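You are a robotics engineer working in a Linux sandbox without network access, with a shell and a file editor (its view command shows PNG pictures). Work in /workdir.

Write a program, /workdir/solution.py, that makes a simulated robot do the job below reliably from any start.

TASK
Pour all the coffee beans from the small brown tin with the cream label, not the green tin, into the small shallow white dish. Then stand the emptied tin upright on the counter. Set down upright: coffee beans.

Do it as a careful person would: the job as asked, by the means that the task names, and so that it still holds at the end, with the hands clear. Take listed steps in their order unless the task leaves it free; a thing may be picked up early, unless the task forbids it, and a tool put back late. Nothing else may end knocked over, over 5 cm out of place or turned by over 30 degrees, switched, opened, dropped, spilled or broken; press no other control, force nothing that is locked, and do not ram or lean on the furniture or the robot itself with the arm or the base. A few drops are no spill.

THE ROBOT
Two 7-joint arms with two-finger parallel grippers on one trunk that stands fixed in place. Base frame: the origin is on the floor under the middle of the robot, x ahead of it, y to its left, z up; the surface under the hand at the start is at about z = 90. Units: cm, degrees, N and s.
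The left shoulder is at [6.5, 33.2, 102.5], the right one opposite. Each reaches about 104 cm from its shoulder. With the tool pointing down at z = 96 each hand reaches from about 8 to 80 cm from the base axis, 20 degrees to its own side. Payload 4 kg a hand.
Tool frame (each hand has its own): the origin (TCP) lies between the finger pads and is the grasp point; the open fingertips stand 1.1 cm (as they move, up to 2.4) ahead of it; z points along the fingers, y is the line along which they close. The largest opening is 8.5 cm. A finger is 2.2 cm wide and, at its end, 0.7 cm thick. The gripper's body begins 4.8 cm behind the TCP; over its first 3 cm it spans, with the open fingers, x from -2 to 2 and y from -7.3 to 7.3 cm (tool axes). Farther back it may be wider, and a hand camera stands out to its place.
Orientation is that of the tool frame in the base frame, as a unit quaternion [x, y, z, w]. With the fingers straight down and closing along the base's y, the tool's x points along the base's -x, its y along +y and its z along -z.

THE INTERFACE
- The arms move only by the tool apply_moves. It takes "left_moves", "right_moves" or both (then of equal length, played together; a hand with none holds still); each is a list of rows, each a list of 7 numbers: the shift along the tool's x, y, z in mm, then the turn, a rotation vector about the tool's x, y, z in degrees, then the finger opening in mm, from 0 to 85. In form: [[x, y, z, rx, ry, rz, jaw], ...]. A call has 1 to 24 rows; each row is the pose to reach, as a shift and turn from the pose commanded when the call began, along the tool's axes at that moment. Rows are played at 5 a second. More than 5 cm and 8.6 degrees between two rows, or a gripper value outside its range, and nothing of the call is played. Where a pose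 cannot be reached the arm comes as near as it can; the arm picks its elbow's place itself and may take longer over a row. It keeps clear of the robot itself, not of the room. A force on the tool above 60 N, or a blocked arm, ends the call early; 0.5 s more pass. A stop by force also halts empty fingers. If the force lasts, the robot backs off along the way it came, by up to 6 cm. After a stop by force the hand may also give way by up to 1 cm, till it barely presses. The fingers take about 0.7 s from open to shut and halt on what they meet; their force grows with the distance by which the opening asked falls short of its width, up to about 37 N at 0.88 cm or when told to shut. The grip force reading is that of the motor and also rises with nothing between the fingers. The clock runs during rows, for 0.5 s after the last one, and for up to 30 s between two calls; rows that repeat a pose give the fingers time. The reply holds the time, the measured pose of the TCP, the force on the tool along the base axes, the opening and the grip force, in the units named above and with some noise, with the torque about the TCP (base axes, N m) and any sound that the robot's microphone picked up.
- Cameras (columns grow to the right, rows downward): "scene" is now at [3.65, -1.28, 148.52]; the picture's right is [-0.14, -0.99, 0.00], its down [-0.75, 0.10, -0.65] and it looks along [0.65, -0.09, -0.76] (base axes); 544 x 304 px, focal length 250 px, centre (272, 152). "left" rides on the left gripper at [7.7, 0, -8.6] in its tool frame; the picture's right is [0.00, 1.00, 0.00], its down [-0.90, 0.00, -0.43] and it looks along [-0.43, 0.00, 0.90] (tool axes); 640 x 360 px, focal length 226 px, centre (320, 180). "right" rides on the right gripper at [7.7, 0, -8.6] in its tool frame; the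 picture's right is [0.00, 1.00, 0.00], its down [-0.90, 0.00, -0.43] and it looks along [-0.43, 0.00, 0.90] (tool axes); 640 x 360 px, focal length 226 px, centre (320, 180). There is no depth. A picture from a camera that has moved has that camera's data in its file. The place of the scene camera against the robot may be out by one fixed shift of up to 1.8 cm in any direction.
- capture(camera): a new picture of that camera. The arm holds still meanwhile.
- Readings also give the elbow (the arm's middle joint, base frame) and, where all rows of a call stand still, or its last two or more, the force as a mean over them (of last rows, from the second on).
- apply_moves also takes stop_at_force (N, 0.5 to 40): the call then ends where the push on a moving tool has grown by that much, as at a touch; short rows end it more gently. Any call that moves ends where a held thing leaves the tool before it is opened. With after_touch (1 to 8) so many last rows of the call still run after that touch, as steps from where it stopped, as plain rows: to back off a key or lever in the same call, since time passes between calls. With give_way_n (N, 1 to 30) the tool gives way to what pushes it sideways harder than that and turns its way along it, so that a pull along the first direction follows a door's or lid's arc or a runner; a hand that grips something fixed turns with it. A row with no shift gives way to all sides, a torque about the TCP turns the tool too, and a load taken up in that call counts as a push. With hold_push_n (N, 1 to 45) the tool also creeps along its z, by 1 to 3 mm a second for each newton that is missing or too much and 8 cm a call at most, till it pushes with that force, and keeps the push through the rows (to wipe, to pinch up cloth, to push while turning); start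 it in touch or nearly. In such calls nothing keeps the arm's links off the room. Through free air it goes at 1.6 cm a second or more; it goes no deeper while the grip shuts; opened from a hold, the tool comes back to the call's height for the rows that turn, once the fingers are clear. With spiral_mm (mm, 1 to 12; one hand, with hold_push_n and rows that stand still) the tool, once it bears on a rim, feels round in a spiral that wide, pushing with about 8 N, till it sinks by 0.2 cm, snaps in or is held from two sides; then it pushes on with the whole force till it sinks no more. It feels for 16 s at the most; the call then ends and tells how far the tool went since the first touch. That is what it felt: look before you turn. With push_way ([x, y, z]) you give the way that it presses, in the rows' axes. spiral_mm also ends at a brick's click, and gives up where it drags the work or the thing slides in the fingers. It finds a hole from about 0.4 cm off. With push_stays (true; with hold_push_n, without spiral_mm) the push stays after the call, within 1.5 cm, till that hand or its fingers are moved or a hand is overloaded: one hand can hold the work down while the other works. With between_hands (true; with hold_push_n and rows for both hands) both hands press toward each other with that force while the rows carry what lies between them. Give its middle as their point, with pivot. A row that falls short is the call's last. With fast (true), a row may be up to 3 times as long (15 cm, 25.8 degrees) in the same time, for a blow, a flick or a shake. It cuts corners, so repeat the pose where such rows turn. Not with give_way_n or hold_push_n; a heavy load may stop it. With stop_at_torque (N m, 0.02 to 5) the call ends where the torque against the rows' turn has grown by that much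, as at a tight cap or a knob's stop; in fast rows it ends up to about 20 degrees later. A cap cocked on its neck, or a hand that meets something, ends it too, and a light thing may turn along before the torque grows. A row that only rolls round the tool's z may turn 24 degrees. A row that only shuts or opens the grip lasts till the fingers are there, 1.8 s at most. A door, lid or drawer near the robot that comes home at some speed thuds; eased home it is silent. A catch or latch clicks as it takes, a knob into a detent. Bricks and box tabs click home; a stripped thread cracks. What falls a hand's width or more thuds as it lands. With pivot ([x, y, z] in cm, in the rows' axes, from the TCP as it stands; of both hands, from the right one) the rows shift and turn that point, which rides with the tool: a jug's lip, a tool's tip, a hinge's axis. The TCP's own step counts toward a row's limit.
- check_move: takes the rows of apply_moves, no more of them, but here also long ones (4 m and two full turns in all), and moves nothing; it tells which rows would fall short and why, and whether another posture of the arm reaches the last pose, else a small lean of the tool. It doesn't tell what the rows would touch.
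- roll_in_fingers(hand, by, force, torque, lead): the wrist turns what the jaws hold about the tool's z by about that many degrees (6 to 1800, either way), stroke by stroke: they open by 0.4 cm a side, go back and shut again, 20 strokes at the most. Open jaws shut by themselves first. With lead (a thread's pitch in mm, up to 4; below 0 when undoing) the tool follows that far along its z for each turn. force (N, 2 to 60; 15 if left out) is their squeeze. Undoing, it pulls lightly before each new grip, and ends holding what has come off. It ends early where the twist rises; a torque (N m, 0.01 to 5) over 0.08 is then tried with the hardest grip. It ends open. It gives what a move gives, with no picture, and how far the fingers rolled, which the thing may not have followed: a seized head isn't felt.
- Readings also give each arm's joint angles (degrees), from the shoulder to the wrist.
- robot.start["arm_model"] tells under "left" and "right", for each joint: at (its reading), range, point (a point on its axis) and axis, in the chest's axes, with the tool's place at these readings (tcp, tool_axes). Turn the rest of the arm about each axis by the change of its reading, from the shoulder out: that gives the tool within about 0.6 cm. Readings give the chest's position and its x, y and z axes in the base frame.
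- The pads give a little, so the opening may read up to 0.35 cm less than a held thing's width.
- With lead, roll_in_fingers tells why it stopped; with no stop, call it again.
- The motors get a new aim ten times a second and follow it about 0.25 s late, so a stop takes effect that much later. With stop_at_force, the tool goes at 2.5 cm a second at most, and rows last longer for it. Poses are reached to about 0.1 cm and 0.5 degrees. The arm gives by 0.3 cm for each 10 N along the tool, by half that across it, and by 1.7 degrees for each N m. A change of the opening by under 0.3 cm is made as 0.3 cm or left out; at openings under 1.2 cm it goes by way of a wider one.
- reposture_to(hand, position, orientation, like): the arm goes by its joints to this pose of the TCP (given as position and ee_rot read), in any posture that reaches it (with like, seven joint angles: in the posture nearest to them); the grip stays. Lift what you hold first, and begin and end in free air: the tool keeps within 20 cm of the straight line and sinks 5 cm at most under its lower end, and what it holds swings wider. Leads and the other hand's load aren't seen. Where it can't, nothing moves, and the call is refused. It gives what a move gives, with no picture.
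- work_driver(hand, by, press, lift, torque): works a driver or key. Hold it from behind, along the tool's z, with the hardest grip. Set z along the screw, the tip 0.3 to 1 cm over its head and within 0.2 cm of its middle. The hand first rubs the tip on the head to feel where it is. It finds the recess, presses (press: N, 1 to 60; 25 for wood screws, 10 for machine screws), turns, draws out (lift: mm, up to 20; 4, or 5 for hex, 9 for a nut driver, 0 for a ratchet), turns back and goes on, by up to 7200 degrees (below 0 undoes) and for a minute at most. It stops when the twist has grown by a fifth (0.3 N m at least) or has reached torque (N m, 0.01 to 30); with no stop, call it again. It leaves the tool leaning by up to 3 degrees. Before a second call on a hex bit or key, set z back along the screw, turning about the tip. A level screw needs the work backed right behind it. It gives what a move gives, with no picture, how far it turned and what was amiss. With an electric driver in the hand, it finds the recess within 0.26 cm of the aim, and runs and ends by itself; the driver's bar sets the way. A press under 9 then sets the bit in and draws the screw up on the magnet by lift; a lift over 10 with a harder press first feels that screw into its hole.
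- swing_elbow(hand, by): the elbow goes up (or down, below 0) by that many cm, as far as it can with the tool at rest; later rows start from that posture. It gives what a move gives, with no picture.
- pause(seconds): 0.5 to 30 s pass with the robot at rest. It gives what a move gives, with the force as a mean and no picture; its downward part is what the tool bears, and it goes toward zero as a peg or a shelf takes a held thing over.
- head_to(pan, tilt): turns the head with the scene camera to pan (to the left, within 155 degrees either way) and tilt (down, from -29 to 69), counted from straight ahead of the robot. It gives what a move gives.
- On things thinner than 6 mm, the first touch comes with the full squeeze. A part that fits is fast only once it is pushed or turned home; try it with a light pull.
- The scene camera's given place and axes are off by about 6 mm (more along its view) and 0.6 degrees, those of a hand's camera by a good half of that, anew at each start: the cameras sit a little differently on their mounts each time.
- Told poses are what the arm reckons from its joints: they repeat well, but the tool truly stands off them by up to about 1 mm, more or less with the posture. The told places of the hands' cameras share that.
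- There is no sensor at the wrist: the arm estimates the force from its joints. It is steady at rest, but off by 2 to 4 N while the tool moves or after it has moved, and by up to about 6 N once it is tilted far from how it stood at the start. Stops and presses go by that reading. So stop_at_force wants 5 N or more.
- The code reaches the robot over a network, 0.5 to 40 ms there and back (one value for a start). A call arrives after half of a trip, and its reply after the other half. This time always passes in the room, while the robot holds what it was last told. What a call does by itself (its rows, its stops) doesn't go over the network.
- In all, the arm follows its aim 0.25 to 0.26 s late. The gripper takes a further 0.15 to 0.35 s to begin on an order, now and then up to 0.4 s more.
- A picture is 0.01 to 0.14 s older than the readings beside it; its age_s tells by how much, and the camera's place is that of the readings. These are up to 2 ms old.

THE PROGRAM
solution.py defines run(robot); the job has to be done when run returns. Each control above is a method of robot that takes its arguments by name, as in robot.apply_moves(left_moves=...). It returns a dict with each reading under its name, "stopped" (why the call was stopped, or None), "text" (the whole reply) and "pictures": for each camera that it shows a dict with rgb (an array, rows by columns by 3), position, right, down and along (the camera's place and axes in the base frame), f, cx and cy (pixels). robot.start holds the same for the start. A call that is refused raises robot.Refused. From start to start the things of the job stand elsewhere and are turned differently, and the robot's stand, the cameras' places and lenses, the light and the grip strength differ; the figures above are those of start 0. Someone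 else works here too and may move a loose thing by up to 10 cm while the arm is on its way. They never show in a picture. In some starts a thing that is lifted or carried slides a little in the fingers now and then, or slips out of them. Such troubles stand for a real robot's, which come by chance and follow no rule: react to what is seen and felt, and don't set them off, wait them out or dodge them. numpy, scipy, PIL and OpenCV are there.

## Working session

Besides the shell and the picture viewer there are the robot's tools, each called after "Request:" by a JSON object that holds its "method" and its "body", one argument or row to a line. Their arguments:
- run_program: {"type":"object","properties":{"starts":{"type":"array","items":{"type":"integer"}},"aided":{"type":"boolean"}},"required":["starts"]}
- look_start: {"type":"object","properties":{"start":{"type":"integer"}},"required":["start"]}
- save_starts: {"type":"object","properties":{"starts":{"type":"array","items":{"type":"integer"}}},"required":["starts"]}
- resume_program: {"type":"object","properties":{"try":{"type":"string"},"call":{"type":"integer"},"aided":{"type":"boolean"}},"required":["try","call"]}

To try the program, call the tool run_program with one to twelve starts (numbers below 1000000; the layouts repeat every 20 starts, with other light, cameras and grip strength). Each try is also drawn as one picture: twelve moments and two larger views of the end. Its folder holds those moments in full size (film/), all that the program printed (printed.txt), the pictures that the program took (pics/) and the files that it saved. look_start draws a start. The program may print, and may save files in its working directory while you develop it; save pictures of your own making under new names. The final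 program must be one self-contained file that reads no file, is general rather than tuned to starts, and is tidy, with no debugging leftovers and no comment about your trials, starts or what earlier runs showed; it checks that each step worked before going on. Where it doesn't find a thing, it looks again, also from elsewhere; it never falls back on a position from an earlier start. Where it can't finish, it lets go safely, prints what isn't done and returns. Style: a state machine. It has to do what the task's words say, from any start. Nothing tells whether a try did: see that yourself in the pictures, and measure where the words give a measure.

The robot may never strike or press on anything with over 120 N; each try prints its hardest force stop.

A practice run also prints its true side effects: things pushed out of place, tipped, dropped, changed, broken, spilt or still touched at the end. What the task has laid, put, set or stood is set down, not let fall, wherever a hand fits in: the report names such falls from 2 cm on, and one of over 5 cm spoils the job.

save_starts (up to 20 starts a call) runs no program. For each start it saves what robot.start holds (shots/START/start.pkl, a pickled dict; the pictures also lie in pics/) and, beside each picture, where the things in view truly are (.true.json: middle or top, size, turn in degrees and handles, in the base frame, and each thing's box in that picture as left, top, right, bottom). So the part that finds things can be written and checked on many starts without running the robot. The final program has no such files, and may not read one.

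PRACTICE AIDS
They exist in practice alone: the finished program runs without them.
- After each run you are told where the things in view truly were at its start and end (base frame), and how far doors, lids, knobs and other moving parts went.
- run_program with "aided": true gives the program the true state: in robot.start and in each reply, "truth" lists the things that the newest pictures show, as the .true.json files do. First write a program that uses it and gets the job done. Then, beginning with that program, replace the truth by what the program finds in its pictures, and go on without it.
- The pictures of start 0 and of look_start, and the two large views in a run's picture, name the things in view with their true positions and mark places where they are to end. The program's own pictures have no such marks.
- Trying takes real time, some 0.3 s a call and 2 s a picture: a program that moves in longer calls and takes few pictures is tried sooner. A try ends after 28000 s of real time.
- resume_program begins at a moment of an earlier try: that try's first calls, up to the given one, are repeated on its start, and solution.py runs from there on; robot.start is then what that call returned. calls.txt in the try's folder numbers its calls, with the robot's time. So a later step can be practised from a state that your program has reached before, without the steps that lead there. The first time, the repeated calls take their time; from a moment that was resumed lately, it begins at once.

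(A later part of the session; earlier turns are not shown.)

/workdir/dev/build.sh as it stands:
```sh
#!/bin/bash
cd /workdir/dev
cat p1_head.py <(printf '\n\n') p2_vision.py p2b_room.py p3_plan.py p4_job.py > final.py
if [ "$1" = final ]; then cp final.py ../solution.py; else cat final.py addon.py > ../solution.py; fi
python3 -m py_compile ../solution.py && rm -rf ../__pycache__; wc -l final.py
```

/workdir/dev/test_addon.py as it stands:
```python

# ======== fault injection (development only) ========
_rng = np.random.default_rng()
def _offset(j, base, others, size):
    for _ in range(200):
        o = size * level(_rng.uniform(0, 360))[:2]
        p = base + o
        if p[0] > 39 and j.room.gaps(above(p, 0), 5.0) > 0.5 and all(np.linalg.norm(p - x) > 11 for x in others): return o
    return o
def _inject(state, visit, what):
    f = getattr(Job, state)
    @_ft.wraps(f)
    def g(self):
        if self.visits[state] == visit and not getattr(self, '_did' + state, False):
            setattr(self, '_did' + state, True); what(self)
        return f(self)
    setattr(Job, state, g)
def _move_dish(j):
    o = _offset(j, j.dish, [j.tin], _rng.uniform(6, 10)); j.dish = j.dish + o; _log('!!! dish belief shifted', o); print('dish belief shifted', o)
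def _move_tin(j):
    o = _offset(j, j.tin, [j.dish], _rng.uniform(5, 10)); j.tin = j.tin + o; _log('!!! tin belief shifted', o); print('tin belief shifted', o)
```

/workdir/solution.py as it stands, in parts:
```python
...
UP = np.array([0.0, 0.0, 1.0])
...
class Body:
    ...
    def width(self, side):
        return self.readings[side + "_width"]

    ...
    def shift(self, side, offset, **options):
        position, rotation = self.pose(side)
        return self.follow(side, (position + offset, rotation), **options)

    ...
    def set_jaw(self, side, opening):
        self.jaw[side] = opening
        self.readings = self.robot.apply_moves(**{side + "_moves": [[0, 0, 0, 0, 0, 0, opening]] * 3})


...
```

Request:
{"method": "run_program", "body": {
  "starts": [20,21,23,24,25],
  "aided": true
}}

```text
start 20: the program ran to its end; ended at 146 s after 72 calls; force stops 0; side effects: none; picture: runs/014_start20/film.png
truly, at the start (base frame, cm): coffee bean cup middle [60.4, 32.8, 93.5], turned 156.0 degrees; butter dish middle [50.1, 1.4, 91.2], turned 177.0 degrees; main counter top [72.5, 50.0, 90.0], turned 180.0 degrees; ground coffee tin middle [70.0, -4.0, 94.0], turned -90.0 degrees; teaspoon middle [67.0, -17.0, 90.4], turned -176.0 degrees
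truly, at the end (base frame, cm): coffee bean cup middle [58.1, 14.6, 93.5], turned 157.0 degrees; butter dish middle [50.1, 1.4, 91.2], turned 177.0 degrees; orange half middle [69.5, 21.5, 91.7], turned 180.0 degrees; orange half middle [77.6, 23.8, 91.7], turned 180.0 degrees; ground coffee tin middle [70.0, -4.0, 94.0], turned -90.0 degrees; orange half middle [85.5, 20.5, 91.7], turned 180.0 degrees; juice glass middle [85.0, 39.0, 95.4], turned 180.0 degrees; citrus press middle [85.5, 39.0, 100.2], turned -90.0 degrees; grounds cup middle [88.5, 5.0, 94.6], turned -90.0 degrees; coffee mill middle [90.0, 5.0, 105.2], turned -90.0 degrees; coffee mill crank middle [89.0, -1.5, 111.1], turned to 0.0 degrees (shut 0.0, open 360.0); coffee mug middle [68.1, -51.2, 94.8], turned -140.0 degrees
truly, parts that move: waffle iron switch turns from -8 (shut) to 8 (open) degrees: -8 at the start, -8 to -8 on the way, -8 at the end; waffle iron lid turns from 0 (shut) to 100 (open) degrees: -0 at the start, -0 to -0 on the way, -0 at the end; junk drawer slides from 0 (shut) to 421 (open) mm: 0 at the start, 0 to 0 on the way, 0 at the end; citrus press lever turns from 0 (shut) to 100 (open) degrees: 100 at the start, 100 to 100 on the way, 100 at the end; toaster browning dial turns from 0 (shut) to 250 (open) degrees: 100 at the start, 100 to 100 on the way, 100 at the end; coffee maker shower arm turns from 0 (shut) to 80 (open) degrees: 0 at the start, 0 to 0 on the way, 0 at the end; coffee maker switch turns from -8 (shut) to 8 (open) degrees: -8 at the start, -8 to -8 on the way, -8 at the end; tea drawer slides from 0 (shut) to 421 (open) mm: 0 at the start, 0 to 0 on the way, 0 at the end
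tin belief shifted [3.99 9.06]
dish belief shifted [-5.02  3.6 ]
Done: the beans are in the dish and the empty tin stands on the counter.
surve inspe verif plan get_r reach withd surve inspe verif plan get_r reach grasp lift carry aim pour check right set_d lower let_g verif repor

start 21: the program ran to its end; ended at 143 s after 71 calls; force stops 0; side effects: none; picture: runs/014_start21/film.png
truly, at the start (base frame, cm): coffee bean cup middle [50.8, 18.5, 93.5], turned 144.0 degrees; butter dish middle [47.3, -5.5, 91.2], turned 68.0 degrees; main counter top [67.5, 50.0, 90.0], turned -180.0 degrees; ground coffee tin middle [65.0, -4.0, 94.0], turned -90.0 degrees; teaspoon middle [62.0, -17.0, 90.4], turned -176.0 degrees; orange half middle [64.5, 21.5, 91.7], turned -180.0 degrees
truly, at the end (base frame, cm): coffee bean cup middle [57.1, 4.3, 93.5], turned 149.0 degrees; butter dish middle [47.3, -5.5, 91.2], turned 68.0 degrees; main counter top [67.5, 50.0, 90.0], turned -180.0 degrees; orange half middle [64.5, 21.5, 91.7], turned -180.0 degrees; ground coffee tin middle [65.0, -4.0, 94.0], turned -90.0 degrees; coffee mill crank middle [84.0, -1.5, 111.1], turned to 0.0 degrees (shut 0.0, open 360.0); orange half middle [80.5, 20.5, 91.7], turned -180.0 degrees; coffee mill middle [85.0, 5.0, 105.2], turned -90.0 degrees; grounds cup middle [83.5, 5.0, 94.6], turned -90.0 degrees; teaspoon middle [62.0, -17.0, 90.4], turned -176.0 degrees; tea drawer middle [60.3, -8.9, 74.5], slid to 0.0 (shut 0.0, open 42.1); coffee mug middle [63.1, -51.2, 94.8], turned -140.0 degrees; citrus press middle [80.5, 39.0, 100.2], turned -90.0 degrees; coffee filter basket middle [77.8, -23.0, 112.7], turned -90.0 degrees; coffee carafe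 middle [75.6, -23.0, 100.0], turned -180.0 degrees; lid middle [94.0, -10.0, 110.1], turned -90.0 degrees
truly, parts that move: coffee maker switch turns from -8 (shut) to 8 (open) degrees: -8 at the start, -8 to -8 on the way, -8 at the end; coffee mill crank turns from 0 (shut) to 360 (open) degrees: 0 at the start, 0 to 0 on the way, 0 at the end; tea drawer slides from 0 (shut) to 421 (open) mm: 0 at the start, 0 to 0 on the way, 0 at the end; citrus press lever turns from 0 (shut) to 100 (open) degrees: 100 at the start, 100 to 100 on the way, 100 at the end; junk drawer slides from 0 (shut) to 421 (open) mm: 0 at the start, 0 to 0 on the way, 0 at the end; waffle iron switch turns from -8 (shut) to 8 (open) degrees: -8 at the start, -8 to -8 on the way, -8 at the end
tin belief shifted [ 2.98 -9.05]
dish belief shifted [-2.33 -6.07]
Done: the beans are in the dish and the empty tin stands on the counter.
surve inspe verif plan get_r reach withd surve inspe verif plan get_r reach grasp lift carry aim pour check right set_d lower let_g verif repor

start 23: the program ran to its end; ended at 143 s after 73 calls; force stops 0; side effects: none; picture: runs/014_start23/film.png
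truly, at the start (base frame, cm): coffee bean cup middle [58.7, 19.3, 93.5], turned -102.0 degrees; butter dish middle [48.7, -7.2, 91.2], turned -50.0 degrees; main counter top [72.5, 45.0, 90.0], turned 180.0 degrees; ground coffee tin middle [70.0, -9.0, 94.0], turned -90.0 degrees; teaspoon middle [67.0, -22.0, 90.4], turned -176.0 degrees; orange half middle [69.5, 16.5, 91.7], turned 180.0 degrees
truly, at the end (base frame, cm): coffee bean cup middle [61.7, -1.1, 93.5], turned -112.0 degrees; butter dish middle [48.7, -7.2, 91.2], turned -50.0 degrees; main counter top [72.5, 45.0, 90.0], turned 180.0 degrees; orange half middle [69.5, 16.5, 91.7], turned 180.0 degrees; ground coffee tin middle [70.0, -9.0, 94.0], turned -90.0 degrees; orange half middle [77.6, 18.8, 91.7], turned 180.0 degrees; coffee mill crank middle [89.0, -6.5, 111.1], turned to 0.0 degrees (shut 0.0, open 360.0); orange half middle [85.5, 15.5, 91.7], turned 180.0 degrees; grounds cup middle [88.5, 0.0, 94.6], turned -90.0 degrees; coffee mill middle [90.0, 0.0, 105.2], turned -90.0 degrees; teaspoon middle [67.0, -22.0, 90.4], turned -176.0 degrees; tea drawer middle [65.3, -13.9, 74.5], slid to 0.0 (shut 0.0, open 42.1); citrus press middle [85.5, 34.0, 100.2], turned -90.0 degrees; coffee filter basket middle [82.8, -28.0, 112.7], turned -90.0 degrees; coffee carafe middle [80.6, -28.0, 100.0], turned 180.0 degrees; coffee mug middle [68.1, -56.2, 94.8], turned -140.0 degrees
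truly, parts that move: waffle iron switch turns from -8 (shut) to 8 (open) degrees: -8 at the start, -8 to -8 on the way, -8 at the end; junk drawer slides from 0 (shut) to 421 (open) mm: 0 at the start, 0 to 0 on the way, 0 at the end; waffle iron lid turns from 0 (shut) to 100 (open) degrees: -0 at the start, -0 to -0 on the way, -0 at the end; coffee maker switch turns from -8 (shut) to 8 (open) degrees: -8 at the start, -8 to -8 on the way, -8 at the end; citrus press lever turns from 0 (shut) to 100 (open) degrees: 100 at the start, 100 to 100 on the way, 100 at the end; tea drawer slides from 0 (shut) to 421 (open) mm: 0 at the start, 0 to 0 on the way, 0 at the end; coffee mill crank turns from 0 (shut) to 360 (open) degrees: 0 at the start, 0 to 0 on the way, 0 at the end
tin belief shifted [-7.15  5.45]
dish belief shifted [-7.62  0.33]
Done: the beans are in the dish and the empty tin stands on the counter.
surve inspe verif plan get_r reach withd surve inspe verif plan get_r reach grasp lift carry aim pour check right set_d lower let_g verif repor

start 24: the program ran to its end; ended at 152 s after 83 calls; force stops 0; side effects: none; picture: runs/014_start24/film.png
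truly, at the start (base frame, cm): coffee bean cup middle [53.0, 24.6, 93.5], turned 109.0 degrees; butter dish middle [47.9, -18.0, 91.2], turned -99.0 degrees; main counter top [72.5, 50.0, 90.0], turned 180.0 degrees; orange half middle [69.5, 21.5, 91.7], turned 180.0 degrees
truly, at the end (base frame, cm): coffee bean cup middle [59.6, -11.4, 93.5], turned 118.0 degrees; butter dish middle [47.9, -18.0, 91.2], turned -99.0 degrees; main counter top [72.5, 50.0, 90.0], turned 180.0 degrees; ground coffee tin middle [70.0, -4.0, 94.0], turned -90.0 degrees; teaspoon middle [67.0, -17.0, 90.4], turned -176.0 degrees; coffee filter basket middle [82.8, -23.0, 112.7], turned -90.0 degrees; coffee mill crank middle [89.0, -1.5, 111.1], turned to 0.0 degrees (shut 0.0, open 360.0); coffee carafe middle [80.6, -23.0, 100.0], turned 180.0 degrees; orange half middle [69.5, 21.5, 91.7], turned 180.0 degrees; tea drawer middle [65.3, -8.9, 74.5], slid to 0.0 (shut 0.0, open 42.1); grounds cup middle [88.5, 5.0, 94.6], turned -90.0 degrees; coffee mill middle [90.0, 5.0, 105.2], turned -90.0 degrees; orange half middle [77.6, 23.8, 91.7], turned 180.0 degrees; coffee maker middle [84.0, -30.0, 104.5], turned -90.0 degrees; coffee maker switch middle [74.2, -39.0, 92.0], turned to -8.0 degrees (shut -8.0, open 8.0); shelf stable milk carton middle [99.0, -10.0, 100.1], turned -90.0 degrees
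truly, parts that move: coffee maker switch turns from -8 (shut) to 8 (open) degrees: -8 at the start, -8 to -8 on the way, -8 at the end; junk drawer slides from 0 (shut) to 421 (open) mm: 0 at the start, 0 to 0 on the way, 0 at the end; waffle iron switch turns from -8 (shut) to 8 (open) degrees: -8 at the start, -8 to -8 on the way, -8 at the end; waffle iron lid turns from 0 (shut) to 100 (open) degrees: -0 at the start, -0 to -0 on the way, -0 at the end; tea drawer slides from 0 (shut) to 421 (open) mm: 0 at the start, 0 to 0 on the way, 0 at the end; coffee mill crank turns from 0 (shut) to 360 (open) degrees: 0 at the start, 0 to 0 on the way, 0 at the end; coffee maker shower arm turns from 0 (shut) to 80 (open) degrees: 0 at the start, 0 to 0 on the way, 0 at the end
tin belief shifted [-6.12 -1.59]
dish belief shifted [ 8.33 -3.47]
Done: the beans are in the dish and the empty tin stands on the counter.
surve inspe verif plan get_r reach withd surve inspe verif plan get_r reach grasp lift carry lift carry aim pour check right set_d lower let_g verif repor

start 25: the program ran to its end; ended at 182 s after 89 calls; force stops 0; side effects: none; picture: runs/014_start25/film.png
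truly, at the start (base frame, cm): coffee bean cup middle [55.1, 14.1, 93.5], turned 63.0 degrees; butter dish middle [46.8, -24.0, 91.2], turned 3.0 degrees; main counter top [72.5, 45.0, 90.0], turned 180.0 degrees; ground coffee tin middle [70.0, -9.0, 94.0], turned -90.0 degrees; orange half middle [69.5, 16.5, 91.7], turned 180.0 degrees; orange half middle [77.6, 18.8, 91.7], turned 180.0 degrees; teaspoon middle [67.0, -22.0, 90.4], turned -176.0 degrees
truly, at the end (base frame, cm): coffee bean cup middle [60.7, -19.0, 93.5], turned 75.0 degrees; butter dish middle [46.8, -24.0, 91.2], turned 3.0 degrees; main counter top [72.5, 45.0, 90.0], turned 180.0 degrees; teaspoon middle [67.0, -22.0, 90.4], turned -176.0 degrees; coffee filter basket middle [82.8, -28.0, 112.7], turned -90.0 degrees; coffee carafe middle [80.6, -28.0, 100.0], turned 180.0 degrees; ground coffee tin middle [70.0, -9.0, 94.0], turned -90.0 degrees; coffee maker switch middle [74.2, -44.0, 92.0], turned to -8.0 degrees (shut -8.0, open 8.0); coffee maker shower arm middle [86.1, -30.9, 120.3], turned to 0.0 degrees (shut 0.0, open 80.0); coffee maker middle [84.0, -35.0, 104.5], turned -90.0 degrees; coffee maker tank middle [84.0, -44.2, 102.2], turned -90.0 degrees; coffee mug middle [68.1, -56.2, 94.8], turned -140.0 degrees; tea drawer middle [65.3, -13.9, 74.5], slid to 0.0 (shut 0.0, open 42.1); coffee mill crank middle [89.0, -6.5, 111.1], turned to 0.0 degrees (shut 0.0, open 360.0); lid middle [99.0, -15.0, 110.1], turned -90.0 degrees; grounds cup middle [88.5, 0.0, 94.6], turned -90.0 degrees
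truly, parts that move: junk drawer slides from 0 (shut) to 421 (open) mm: 0 at the start, 0 to 0 on the way, 0 at the end; coffee maker shower arm turns from 0 (shut) to 80 (open) degrees: 0 at the start, 0 to 0 on the way, 0 at the end; coffee maker switch turns from -8 (shut) to 8 (open) degrees: -8 at the start, -8 to -8 on the way, -8 at the end; citrus press lever turns from 0 (shut) to 100 (open) degrees: 100 at the start, 100 to 100 on the way, 100 at the end; coffee mill crank turns from 0 (shut) to 360 (open) degrees: 0 at the start, 0 to 0 on the way, 0 at the end; tea drawer slides from 0 (shut) to 421 (open) mm: 0 at the start, 0 to 0 on the way, 0 at the end
tin belief shifted [-1.73  6.02]
dish belief shifted [6.49 4.69]
Done: the beans are in the dish and the empty tin stands on the counter.
surve inspe verif plan get_r reach withd surve inspe verif plan get_r reach grasp lift carry set_d lower let_g verif plan get_r reach grasp lift carry aim pour check right set_d lower let_g verif repor
```

```bash
cd /workdir/dev; python3 ev.py 014_start20 014_start21 014_start23 014_start24 014_start25; grep -vE "find_grip" ../runs/014_start24/log.txt | cut -c1-170 | sed -n 14,100p
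```

```text
20 l h-50 s-68 {} gerr [0.4 0.3 0.4] q [ 80 135 119 104 139] e 129 sw 7 derr [ 0.  -0.1] pile [ 1.4 -0.1] 0.63 tilt 132 1
21 l h-80 s-68 {} gerr [0.2 0.1 0.4] q [ 73 139 122 101 125] e 131 sw 6 derr [ 0.  -0.1] pile [ 1.1 -0.2] 0.62 tilt 132 4
23 l h-80 s-68 {} gerr [0.1 0.1 0.2] q [ 70 135 122  96 131] e 130 sw 8 derr [-0.1  0.3] pile [1.2 0.1] 0.6 tilt 131 1
24 l h-70 s-75 {} gerr [0.2 0.1 0.2] q [ 80 122 123  93 132] e 129 sw 9 derr [ 0.5 -0.6] pile [ 1.5 -0.9] 0.48 tilt 130 0
25 r h100 s75 {} gerr [0.2 0.1 0.4] q [ 43 131 121 105 129] e 126 sw 0 derr [0.5 0. ] pile [ 0.7 -0.1] 0.74 tilt 130 1 lift0:[-0.5 -1. ] carry0:[ 0.  -1.4] lift0:[ 0.1 -1.2]
  #7 look left coff [53.0, 24.6, 93.5] t0 butt [47.9, -18.0, 91.2] t0
      find_dish [ 47.73 -18.74] 1.0
      find_tin [52.88 24.35] 0.95
!!! tin belief shifted [-6.12 -1.59]
== plan
   costs 5.9l 6.1l 6.6r 6.6r 8.7l 9.0l 9.2r 9.2r 11.6r 11.6r 11.6r 11.6r 11.7l 11.9l 12.0l 12.1l
== get_ready
  #8 rep l 36.0 [41.75, 16.82, 108.09] F [-1 -1  1] w 8.52 q [  65   26   -1  106 -123  -93   42] e 141 
   plan left [46.76 22.76 50.  ] [47.08 20.52 42.49] [ 57.41 -11.73 -70.  ] [ -70. -145.]
== reach
  #10 look left coff [53.0, 24.6, 93.5] t0 butt [47.9, -18.0, 91.2] t0
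      find_dish [ 46.49 -19.32] 0.0
      find_tin [53.11 24.26] 0.98
== withdraw
  #11 app l 37.0 [41.76, 16.83, 108.09] F [-1 -1  1] w 8.52 q [  65   26   -1  106 -123  -93   42] e 141 
== survey
  #12 rep l 46.1 [45.93, 36.05, 121.95] F [-1 -2  3] w 8.52 q [-21  -7   3  92 -26  73  52] e 144 
  #13 rep r 49.0 [45.96, -35.98, 121.98] F [ 0 -2 -1] w 8.52 q [-23  -7   1  92 -27  73  51] e 144 
  #14 look left coff [53.0, 24.6, 93.5] t0 butt [47.9, -18.0, 91.2] t0
  #15 look right coff [53.0, 24.6, 93.5] t0 butt [47.9, -18.0, 91.2] t0
      find_tin [52.74 24.38] 0.98
      find_tin [53.11 26.26] 0.99
      find_dish [ 47.29 -18.97] 0.9
      find_dish [ 47.99 -18.02] 1.0
== inspect
  #16 rep r 53.0 [35.99, -56.08, 122.05] F [ 1  0 -1] w 8.52 q [-64   7   1  77 -35 100  95] e 144 
  #17 rep l 56.7 [43.11, 26.24, 110.93] F [-1 -2  2] w 8.52 q [ 11 -12  -1 113   3  49  -6] e 144 
== verify
  #18 look left coff [53.0, 24.6, 93.5] t0 butt [47.9, -18.0, 91.2] t0
      find_dish [ 47.6  -18.77] 0.91
      find_tin [52.84 24.34] 0.97
== plan
   costs 2.1l 2.2l 2.2l 2.2l 2.2l 2.2l 2.3l 2.3l 2.9r 2.9r 3.0r 3.0r 3.0r 3.0r 3.1r 3.1r
== get_ready
  #19 rep l 66.3 [51.43, 32.03, 108.02] F [ 0 -3  1] w 8.52 q [-34  33   1  92 121 -96 -48] e 138 
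   plan left [ 52.84  24.34 -80.  ] [ 55.62   5.59 -80.  ] [ 58.41 -13.16 -80.  ] [ -80. -155.]
== reach
  #21 look left coff [53.0, 24.6, 93.5] t0 butt [47.9, -18.0, 91.2] t0
      find_dish [ 47.56 -17.7 ] 0.77
      find_tin [52.84 25.23] 0.98
  #22 app l 71.5 [51.5, 32.95, 96.99] F [-1 -1  2] w 8.52 q [-34  44   2  96 122 -88 -35] e 133 
  #23 look left coff [53.0, 24.6, 93.5] t0 butt [47.9, -18.0, 91.2] t0
      find_dish [ 47.68 -18.12] 0.64
      find_tin [52.84 24.69] 1.0
  #24 app l 75.6 [52.74, 24.98, 94.0] F [-2 -1  2] w 8.52 q [-27  45  -1 103 116 -78 -32] e 132 
== grasp
  #25 app l 77.4 [52.75, 25.01, 94.11] F [-2 -1  1] w 6.68 q [-27  45  -1 102 116 -79 -32] e 132 
  #26 look left coff [52.8, 24.5, 93.5] t0 butt [47.9, -18.0, 91.2] t0
   grip [ 2.62  0.   -0.71 22.  ] bias [ 0.19  0.02 -0.9   0.  ]
!!! dish belief shifted [ 8.33 -3.47]
== lift
  #27 app l 79.0 [52.71, 24.94, 97.59] F [-1 -2  2] w 6.68 q [-27  41  -2 102 116 -81 -36] e 134 
  #28 look left coff [52.8, 24.4, 97.0] t0 butt [47.9, -18.0, 91.2] t0
      find_dish [ 47.54 -17.86] 0.71
   plan left [ 52.76  24.63 -80.33] [ 58.05  -3.99 -45.16] [ 53.34 -32.6  -10.  ] [-10.  75.]
== carry
  #30 app l 81.6 [54.49, 15.47, 97.55] F [-1  0  0] w 6.68 q [-18  35  -6 117  95 -63 -31] e 137 
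  #31 look left coff [54.7, 15.0, 97.0] t0 butt [47.9, -18.0, 91.2] t0
      find_dish [ 47.28 -17.86] 0.78
== lift
  #32 app l 82.9 [54.46, 15.45, 97.6] F [-2  0 -1] w 6.68 q [-18  35  -6 117  95 -64 -30] e 137 
  #33 look left coff [54.6, 15.0, 97.0] t0 butt [47.9, -18.0, 91.2] t0
      find_dish [ 47.32 -17.8 ] 0.82
   plan left [ 54.56  15.14 -68.2 ] [ 55.63   1.94 -69.1 ] [ 56.7  -11.26 -70.  ] [ -70. -145.]
== carry
  #35 app l 85.3 [54.96, 8.86, 97.64] F [-1 -1  0] w 6.68 q [-11  35 -10 117  88 -57 -30] e 137 
  #36 look left coff [55.1, 8.3, 97.1] t0 butt [47.9, -18.0, 91.2] t0
      find_dish [ 47.36 -17.76] 0.9
  #37 app l 87.4 [55.55, 2.17, 97.62] F [0 0 0] w 6.68 q [ -4  36 -13 116  79 -51 -28] e 136 
  #38 look left coff [55.7, 1.7, 97.0] t0 butt [47.9, -18.0, 91.2] t0
      find_dish [ 47.39 -17.71] 0.97
  #39 app l 89.4 [55.98, -4.34, 97.59] F [0 0 0] w 6.68 q [  4  38 -16 112  72 -45 -27] e 136 
  #40 look left coff [56.1, -4.8, 97.0] t0 butt [47.9, -18.0, 91.2] t0
      find_dish [ 47.43 -17.67] 0.92
  #41 swi l 90.9 [56.0, -4.28, 97.66] F [-1  1  0] w 6.68 q [  4  38 -16 112  72 -45 -28] e 136  left hand out of reach, approached as far as the arm can: row 1
  #42 app l 92.2 [56.61, -10.97, 97.61] F [-1 -4  1] w 6.68 q [ 10  41 -18 106  66 -39 -28] e 134 
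  #43 look left coff [56.7, -11.5, 97.1] t0 butt [47.9, -18.0, 91.2] t0
      find_dish [ 47.21 -17.8 ] 0.77
== aim
  #44 swi l 94.0 [56.56, -11.04, 97.63] F [-3 -2  0] w 6.68 q [ 18  39  -6 106  66 -45 -32] e 135  left hand out of reach, approached as far as the arm can: row 1
  #45 app l 96.4 [54.42, -12.34, 99.35] F [-2 -1  1] w 6.68 q [ 41  30   8 114  37 -34  12] e 139 
  #46 look left coff [54.9, -12.7, 98.8] t35 butt [47.9, -18.0, 91.2] t0
      find_dish [ 47.37 -17.61] 0.72
  #47 app l 99.0 [52.21, -13.91, 98.94] F [-1 -1  1] w 6.68 q [ 69  33  29 120   8 -37  45] e 137 
  #48 look left coff [52.8, -14.1, 98.5] t60 butt [47.9, -18.0, 91.2] t0
      find_dish [ 47.33 -17.65] 0.65
== pour
```

```bash
cd /workdir/dev; ./build.sh; cat test_addon.py >> ../solution.py; cat >> ../solution.py <<'E'
def _drop(j):
    j.body.shift(j.side, 1.0 * UP); j.body.set_jaw(j.side, 80); j.body.set_jaw(j.side, 0); print('dropped; width', j.body.width(j.side))
_inject('carry', 1, _drop)
_inject('aim', 1, _move_dish)
E
```

```text
983 final.py
```

Request:
{"method": "run_program", "body": {
  "starts": [27,28,29,31],
  "aided": true
}}

```text
start 27: the program ran to its end; ended at 169 s after 104 calls; force stops 0; side effects: none; picture: runs/015_start27/film.png
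truly, at the start (base frame, cm): coffee bean cup middle [58.8, 27.5, 93.5], turned 136.0 degrees; butter dish middle [51.3, -5.4, 91.2], turned 130.0 degrees; main counter top [72.5, 50.0, 90.0], turned 180.0 degrees; teaspoon middle [67.0, -17.0, 90.4], turned -176.0 degrees; ground coffee tin middle [70.0, -4.0, 94.0], turned -90.0 degrees
truly, at the end (base frame, cm): coffee bean cup middle [58.7, 6.9, 93.5], turned 125.0 degrees; butter dish middle [51.3, -5.4, 91.2], turned 130.0 degrees; main counter top [72.5, 50.0, 90.0], turned 180.0 degrees; orange half middle [69.5, 21.5, 91.7], turned 180.0 degrees; ground coffee tin middle [70.0, -4.0, 94.0], turned -90.0 degrees; orange half middle [77.6, 23.8, 91.7], turned 180.0 degrees; orange half middle [85.5, 20.5, 91.7], turned 180.0 degrees; grounds cup middle [88.5, 5.0, 94.6], turned -90.0 degrees; coffee mill crank middle [89.0, -1.5, 111.1], turned to 0.0 degrees (shut 0.0, open 360.0); coffee mill middle [90.0, 5.0, 105.2], turned -90.0 degrees; teaspoon middle [67.0, -17.0, 90.4], turned -176.0 degrees; juice glass middle [85.0, 39.0, 95.4], turned 180.0 degrees; citrus press middle [85.5, 39.0, 100.2], turned -90.0 degrees; tea drawer middle [65.3, -8.9, 74.5], slid to 0.0 (shut 0.0, open 42.1); coffee mug middle [68.1, -51.2, 94.8], turned -140.0 degrees
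truly, parts that move: waffle iron switch turns from -8 (shut) to 8 (open) degrees: -8 at the start, -8 to -8 on the way, -8 at the end; junk drawer slides from 0 (shut) to 421 (open) mm: 0 at the start, 0 to 0 on the way, 0 at the end; waffle iron lid turns from 0 (shut) to 100 (open) degrees: -0 at the start, -0 to -0 on the way, -0 at the end; citrus press lever turns from 0 (shut) to 100 (open) degrees: 100 at the start, 100 to 100 on the way, 100 at the end; tea drawer slides from 0 (shut) to 421 (open) mm: 0 at the start, 0 to 0 on the way, 0 at the end; coffee mill crank turns from 0 (shut) to 360 (open) degrees: 0 at the start, 0 to 0 on the way, 0 at the end; coffee maker switch turns from -8 (shut) to 8 (open) degrees: -8 at the start, -8 to -8 on the way, -8 at the end; coffee maker shower arm turns from 0 (shut) to 80 (open) degrees: 0 at the start, 0 to 0 on the way, 0 at the end
dropped; width 0.0
dish belief shifted [-2.65 -7.9 ]
Done: the beans are in the dish and the empty tin stands on the counter.
surve inspe verif plan get_r reach grasp lift carry let_g verif plan get_r reach grasp lift carry aim right lift carry aim pour check right set_d lower let_g verif repor

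start 28: the program ran to its end; ended at 196 s after 117 calls; force stops 0; side effects: grounds tin tipped; grounds tin was pushed out of place; something was spilt; picture: runs/015_start28/film.png
truly, at the start (base frame, cm): coffee bean cup middle [71.8, 1.0, 93.5], turned -18.0 degrees; butter dish middle [47.2, -18.0, 91.2], turned -84.0 degrees; main counter top [72.5, 45.0, 90.0], turned 180.0 degrees; orange half middle [69.5, 16.5, 91.7], turned 180.0 degrees; ground coffee tin middle [70.0, -9.0, 94.0], turned -90.0 degrees; orange half middle [77.6, 18.8, 91.7], turned 180.0 degrees
truly, at the end (base frame, cm): coffee bean cup middle [59.1, -11.5, 93.5], turned -66.0 degrees; butter dish middle [47.2, -18.0, 91.2], turned -84.0 degrees; main counter top [72.5, 45.0, 90.0], turned 180.0 degrees; ground coffee tin middle [68.4, -2.8, 93.4], turned -127.0 degrees; teaspoon middle [67.0, -22.0, 90.4], turned -176.0 degrees; orange half middle [69.5, 16.5, 91.7], turned 180.0 degrees; coffee mill crank middle [89.0, -6.5, 111.1], turned to 0.0 degrees (shut 0.0, open 360.0); coffee filter basket middle [82.8, -28.0, 112.7], turned -90.0 degrees; tea drawer middle [65.3, -13.9, 74.5], slid to 0.0 (shut 0.0, open 42.1); coffee carafe middle [80.6, -28.0, 100.0], turned 180.0 degrees; grounds cup middle [88.5, 0.0, 94.6], turned -90.0 degrees; coffee mill middle [90.0, 0.0, 105.2], turned -90.0 degrees; orange half middle [77.6, 18.8, 91.7], turned 180.0 degrees; orange half middle [85.5, 15.5, 91.7], turned 180.0 degrees; coffee maker shower arm middle [86.1, -30.9, 120.3], turned to 0.0 degrees (shut 0.0, open 80.0); coffee maker middle [84.0, -35.0, 104.5], turned -90.0 degrees
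truly, parts that move: coffee mill crank turns from 0 (shut) to 360 (open) degrees: 0 at the start, 0 to 0 on the way, 0 at the end; tea drawer slides from 0 (shut) to 421 (open) mm: 0 at the start, 0 to 0 on the way, 0 at the end; coffee maker shower arm turns from 0 (shut) to 80 (open) degrees: 0 at the start, 0 to 0 on the way, 0 at the end; coffee maker switch turns from -8 (shut) to 8 (open) degrees: -8 at the start, -8 to -8 on the way, -8 at the end
dropped; width 0.36
dish belief shifted [ 6.57 -5.16]
Done: the beans are in the dish and the empty tin stands on the counter.
surve inspe verif plan get_r reach grasp lift carry let_g verif plan get_r reach grasp lift carry aim right set_d lower let_g verif plan get_r reach grasp lift carry aim pour check right set_d lower let_g verif repor

start 29: the program ran to its end; ended at 153 s after 95 calls; force stops 0; side effects: none; picture: runs/015_start29/film.png
truly, at the start (base frame, cm): coffee bean cup middle [65.2, -3.6, 93.5], turned -45.0 degrees; butter dish middle [44.9, 1.0, 91.2], turned 59.0 degrees; main counter top [72.5, 40.0, 90.0], turned 180.0 degrees; ground coffee tin middle [70.0, -14.0, 94.0], turned -90.0 degrees; orange half middle [69.5, 11.5, 91.7], turned 180.0 degrees; teaspoon middle [67.0, -27.0, 90.4], turned -176.0 degrees
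truly, at the end (base frame, cm): coffee bean cup middle [59.2, -1.7, 93.5], turned -101.0 degrees; butter dish middle [44.9, 1.0, 91.2], turned 59.0 degrees; main counter top [72.5, 40.0, 90.0], turned 180.0 degrees; orange half middle [69.5, 11.5, 91.7], turned 180.0 degrees; orange half middle [77.6, 13.8, 91.7], turned 180.0 degrees; ground coffee tin middle [70.0, -14.0, 94.0], turned -90.0 degrees; orange half middle [85.5, 10.5, 91.7], turned 180.0 degrees; grounds cup middle [88.5, -5.0, 94.6], turned -90.0 degrees; coffee mill middle [90.0, -5.0, 105.2], turned -90.0 degrees; coffee mill crank middle [89.0, -11.5, 111.1], turned to 0.0 degrees (shut 0.0, open 360.0); juice glass middle [85.0, 29.0, 95.4], turned 180.0 degrees; citrus press middle [85.5, 29.0, 100.2], turned -90.0 degrees; teaspoon middle [67.0, -27.0, 90.4], turned -176.0 degrees; tea drawer middle [65.3, -18.9, 74.5], slid to 0.0 (shut 0.0, open 42.1); coffee mug middle [68.0, -61.2, 94.8], turned -140.0 degrees
truly, parts that move: coffee mill crank turns from 0 (shut) to 360 (open) degrees: 0 at the start, 0 to 0 on the way, 0 at the end; tea drawer slides from 0 (shut) to 421 (open) mm: 0 at the start, 0 to 0 on the way, 0 at the end; junk drawer slides from 0 (shut) to 421 (open) mm: 0 at the start, 0 to 0 on the way, 0 at the end
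dropped; width 0.0
dish belief shifted [-1.73 -6.56]
Done: the beans are in the dish and the empty tin stands on the counter.
surve inspe verif plan get_r reach grasp lift carry let_g verif plan get_r reach grasp lift carry aim right lift carry aim pour check right set_d lower let_g verif repor

start 31: the program ran to its end; ended at 170 s after 106 calls; force stops 0; side effects: none; picture: runs/015_start31/film.png
truly, at the start (base frame, cm): coffee bean cup middle [67.6, 9.8, 93.5], turned 106.0 degrees; butter dish middle [51.1, 23.3, 91.2], turned 46.0 degrees; main counter top [72.5, 50.0, 90.0], turned 180.0 degrees; ground coffee tin middle [70.0, -4.0, 94.0], turned -90.0 degrees; teaspoon middle [67.0, -17.0, 90.4], turned -176.0 degrees; orange half middle [69.5, 21.5, 91.7], turned 180.0 degrees; coffee filter basket middle [82.8, -23.0, 112.7], turned -90.0 degrees
truly, at the end (base frame, cm): coffee bean cup middle [59.6, 10.9, 93.5], turned 148.0 degrees; butter dish middle [51.1, 23.3, 91.2], turned 46.0 degrees; main counter top [72.5, 50.0, 90.0], turned 180.0 degrees; ground coffee tin middle [70.0, -4.0, 94.0], turned -90.0 degrees; orange half middle [69.5, 21.5, 91.7], turned 180.0 degrees; teaspoon middle [67.0, -17.0, 90.4], turned -176.0 degrees; orange half middle [77.6, 23.8, 91.7], turned 180.0 degrees; coffee mill crank middle [89.0, -1.5, 111.1], turned to 0.0 degrees (shut 0.0, open 360.0); grounds cup middle [88.5, 5.0, 94.6], turned -90.0 degrees; coffee mill middle [90.0, 5.0, 105.2], turned -90.0 degrees; orange half middle [85.5, 20.5, 91.7], turned 180.0 degrees; tea drawer middle [65.3, -8.9, 74.5], slid to 0.0 (shut 0.0, open 42.1); coffee filter basket middle [82.8, -23.0, 112.7], turned -90.0 degrees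; coffee carafe middle [80.6, -23.0, 100.0], turned 180.0 degrees; coffee mug middle [68.1, -51.2, 94.8], turned -140.0 degrees
truly, parts that move: tea drawer slides from 0 (shut) to 421 (open) mm: 0 at the start, 0 to 0 on the way, 0 at the end; coffee mill crank turns from 0 (shut) to 360 (open) degrees: 0 at the start, 0 to 0 on the way, 0 at the end; junk drawer slides from 0 (shut) to 421 (open) mm: 0 at the start, 0 to 0 on the way, 0 at the end
dropped; width 0.31
dish belief shifted [-7.89 -1.25]
Done: the beans are in the dish and the empty tin stands on the counter.
surve inspe verif plan get_r reach grasp lift carry let_g verif plan get_r reach grasp lift carry aim right set_d lower let_g verif plan get_r reach grasp lift carry aim pour check right set_d lower let_g verif repor
```

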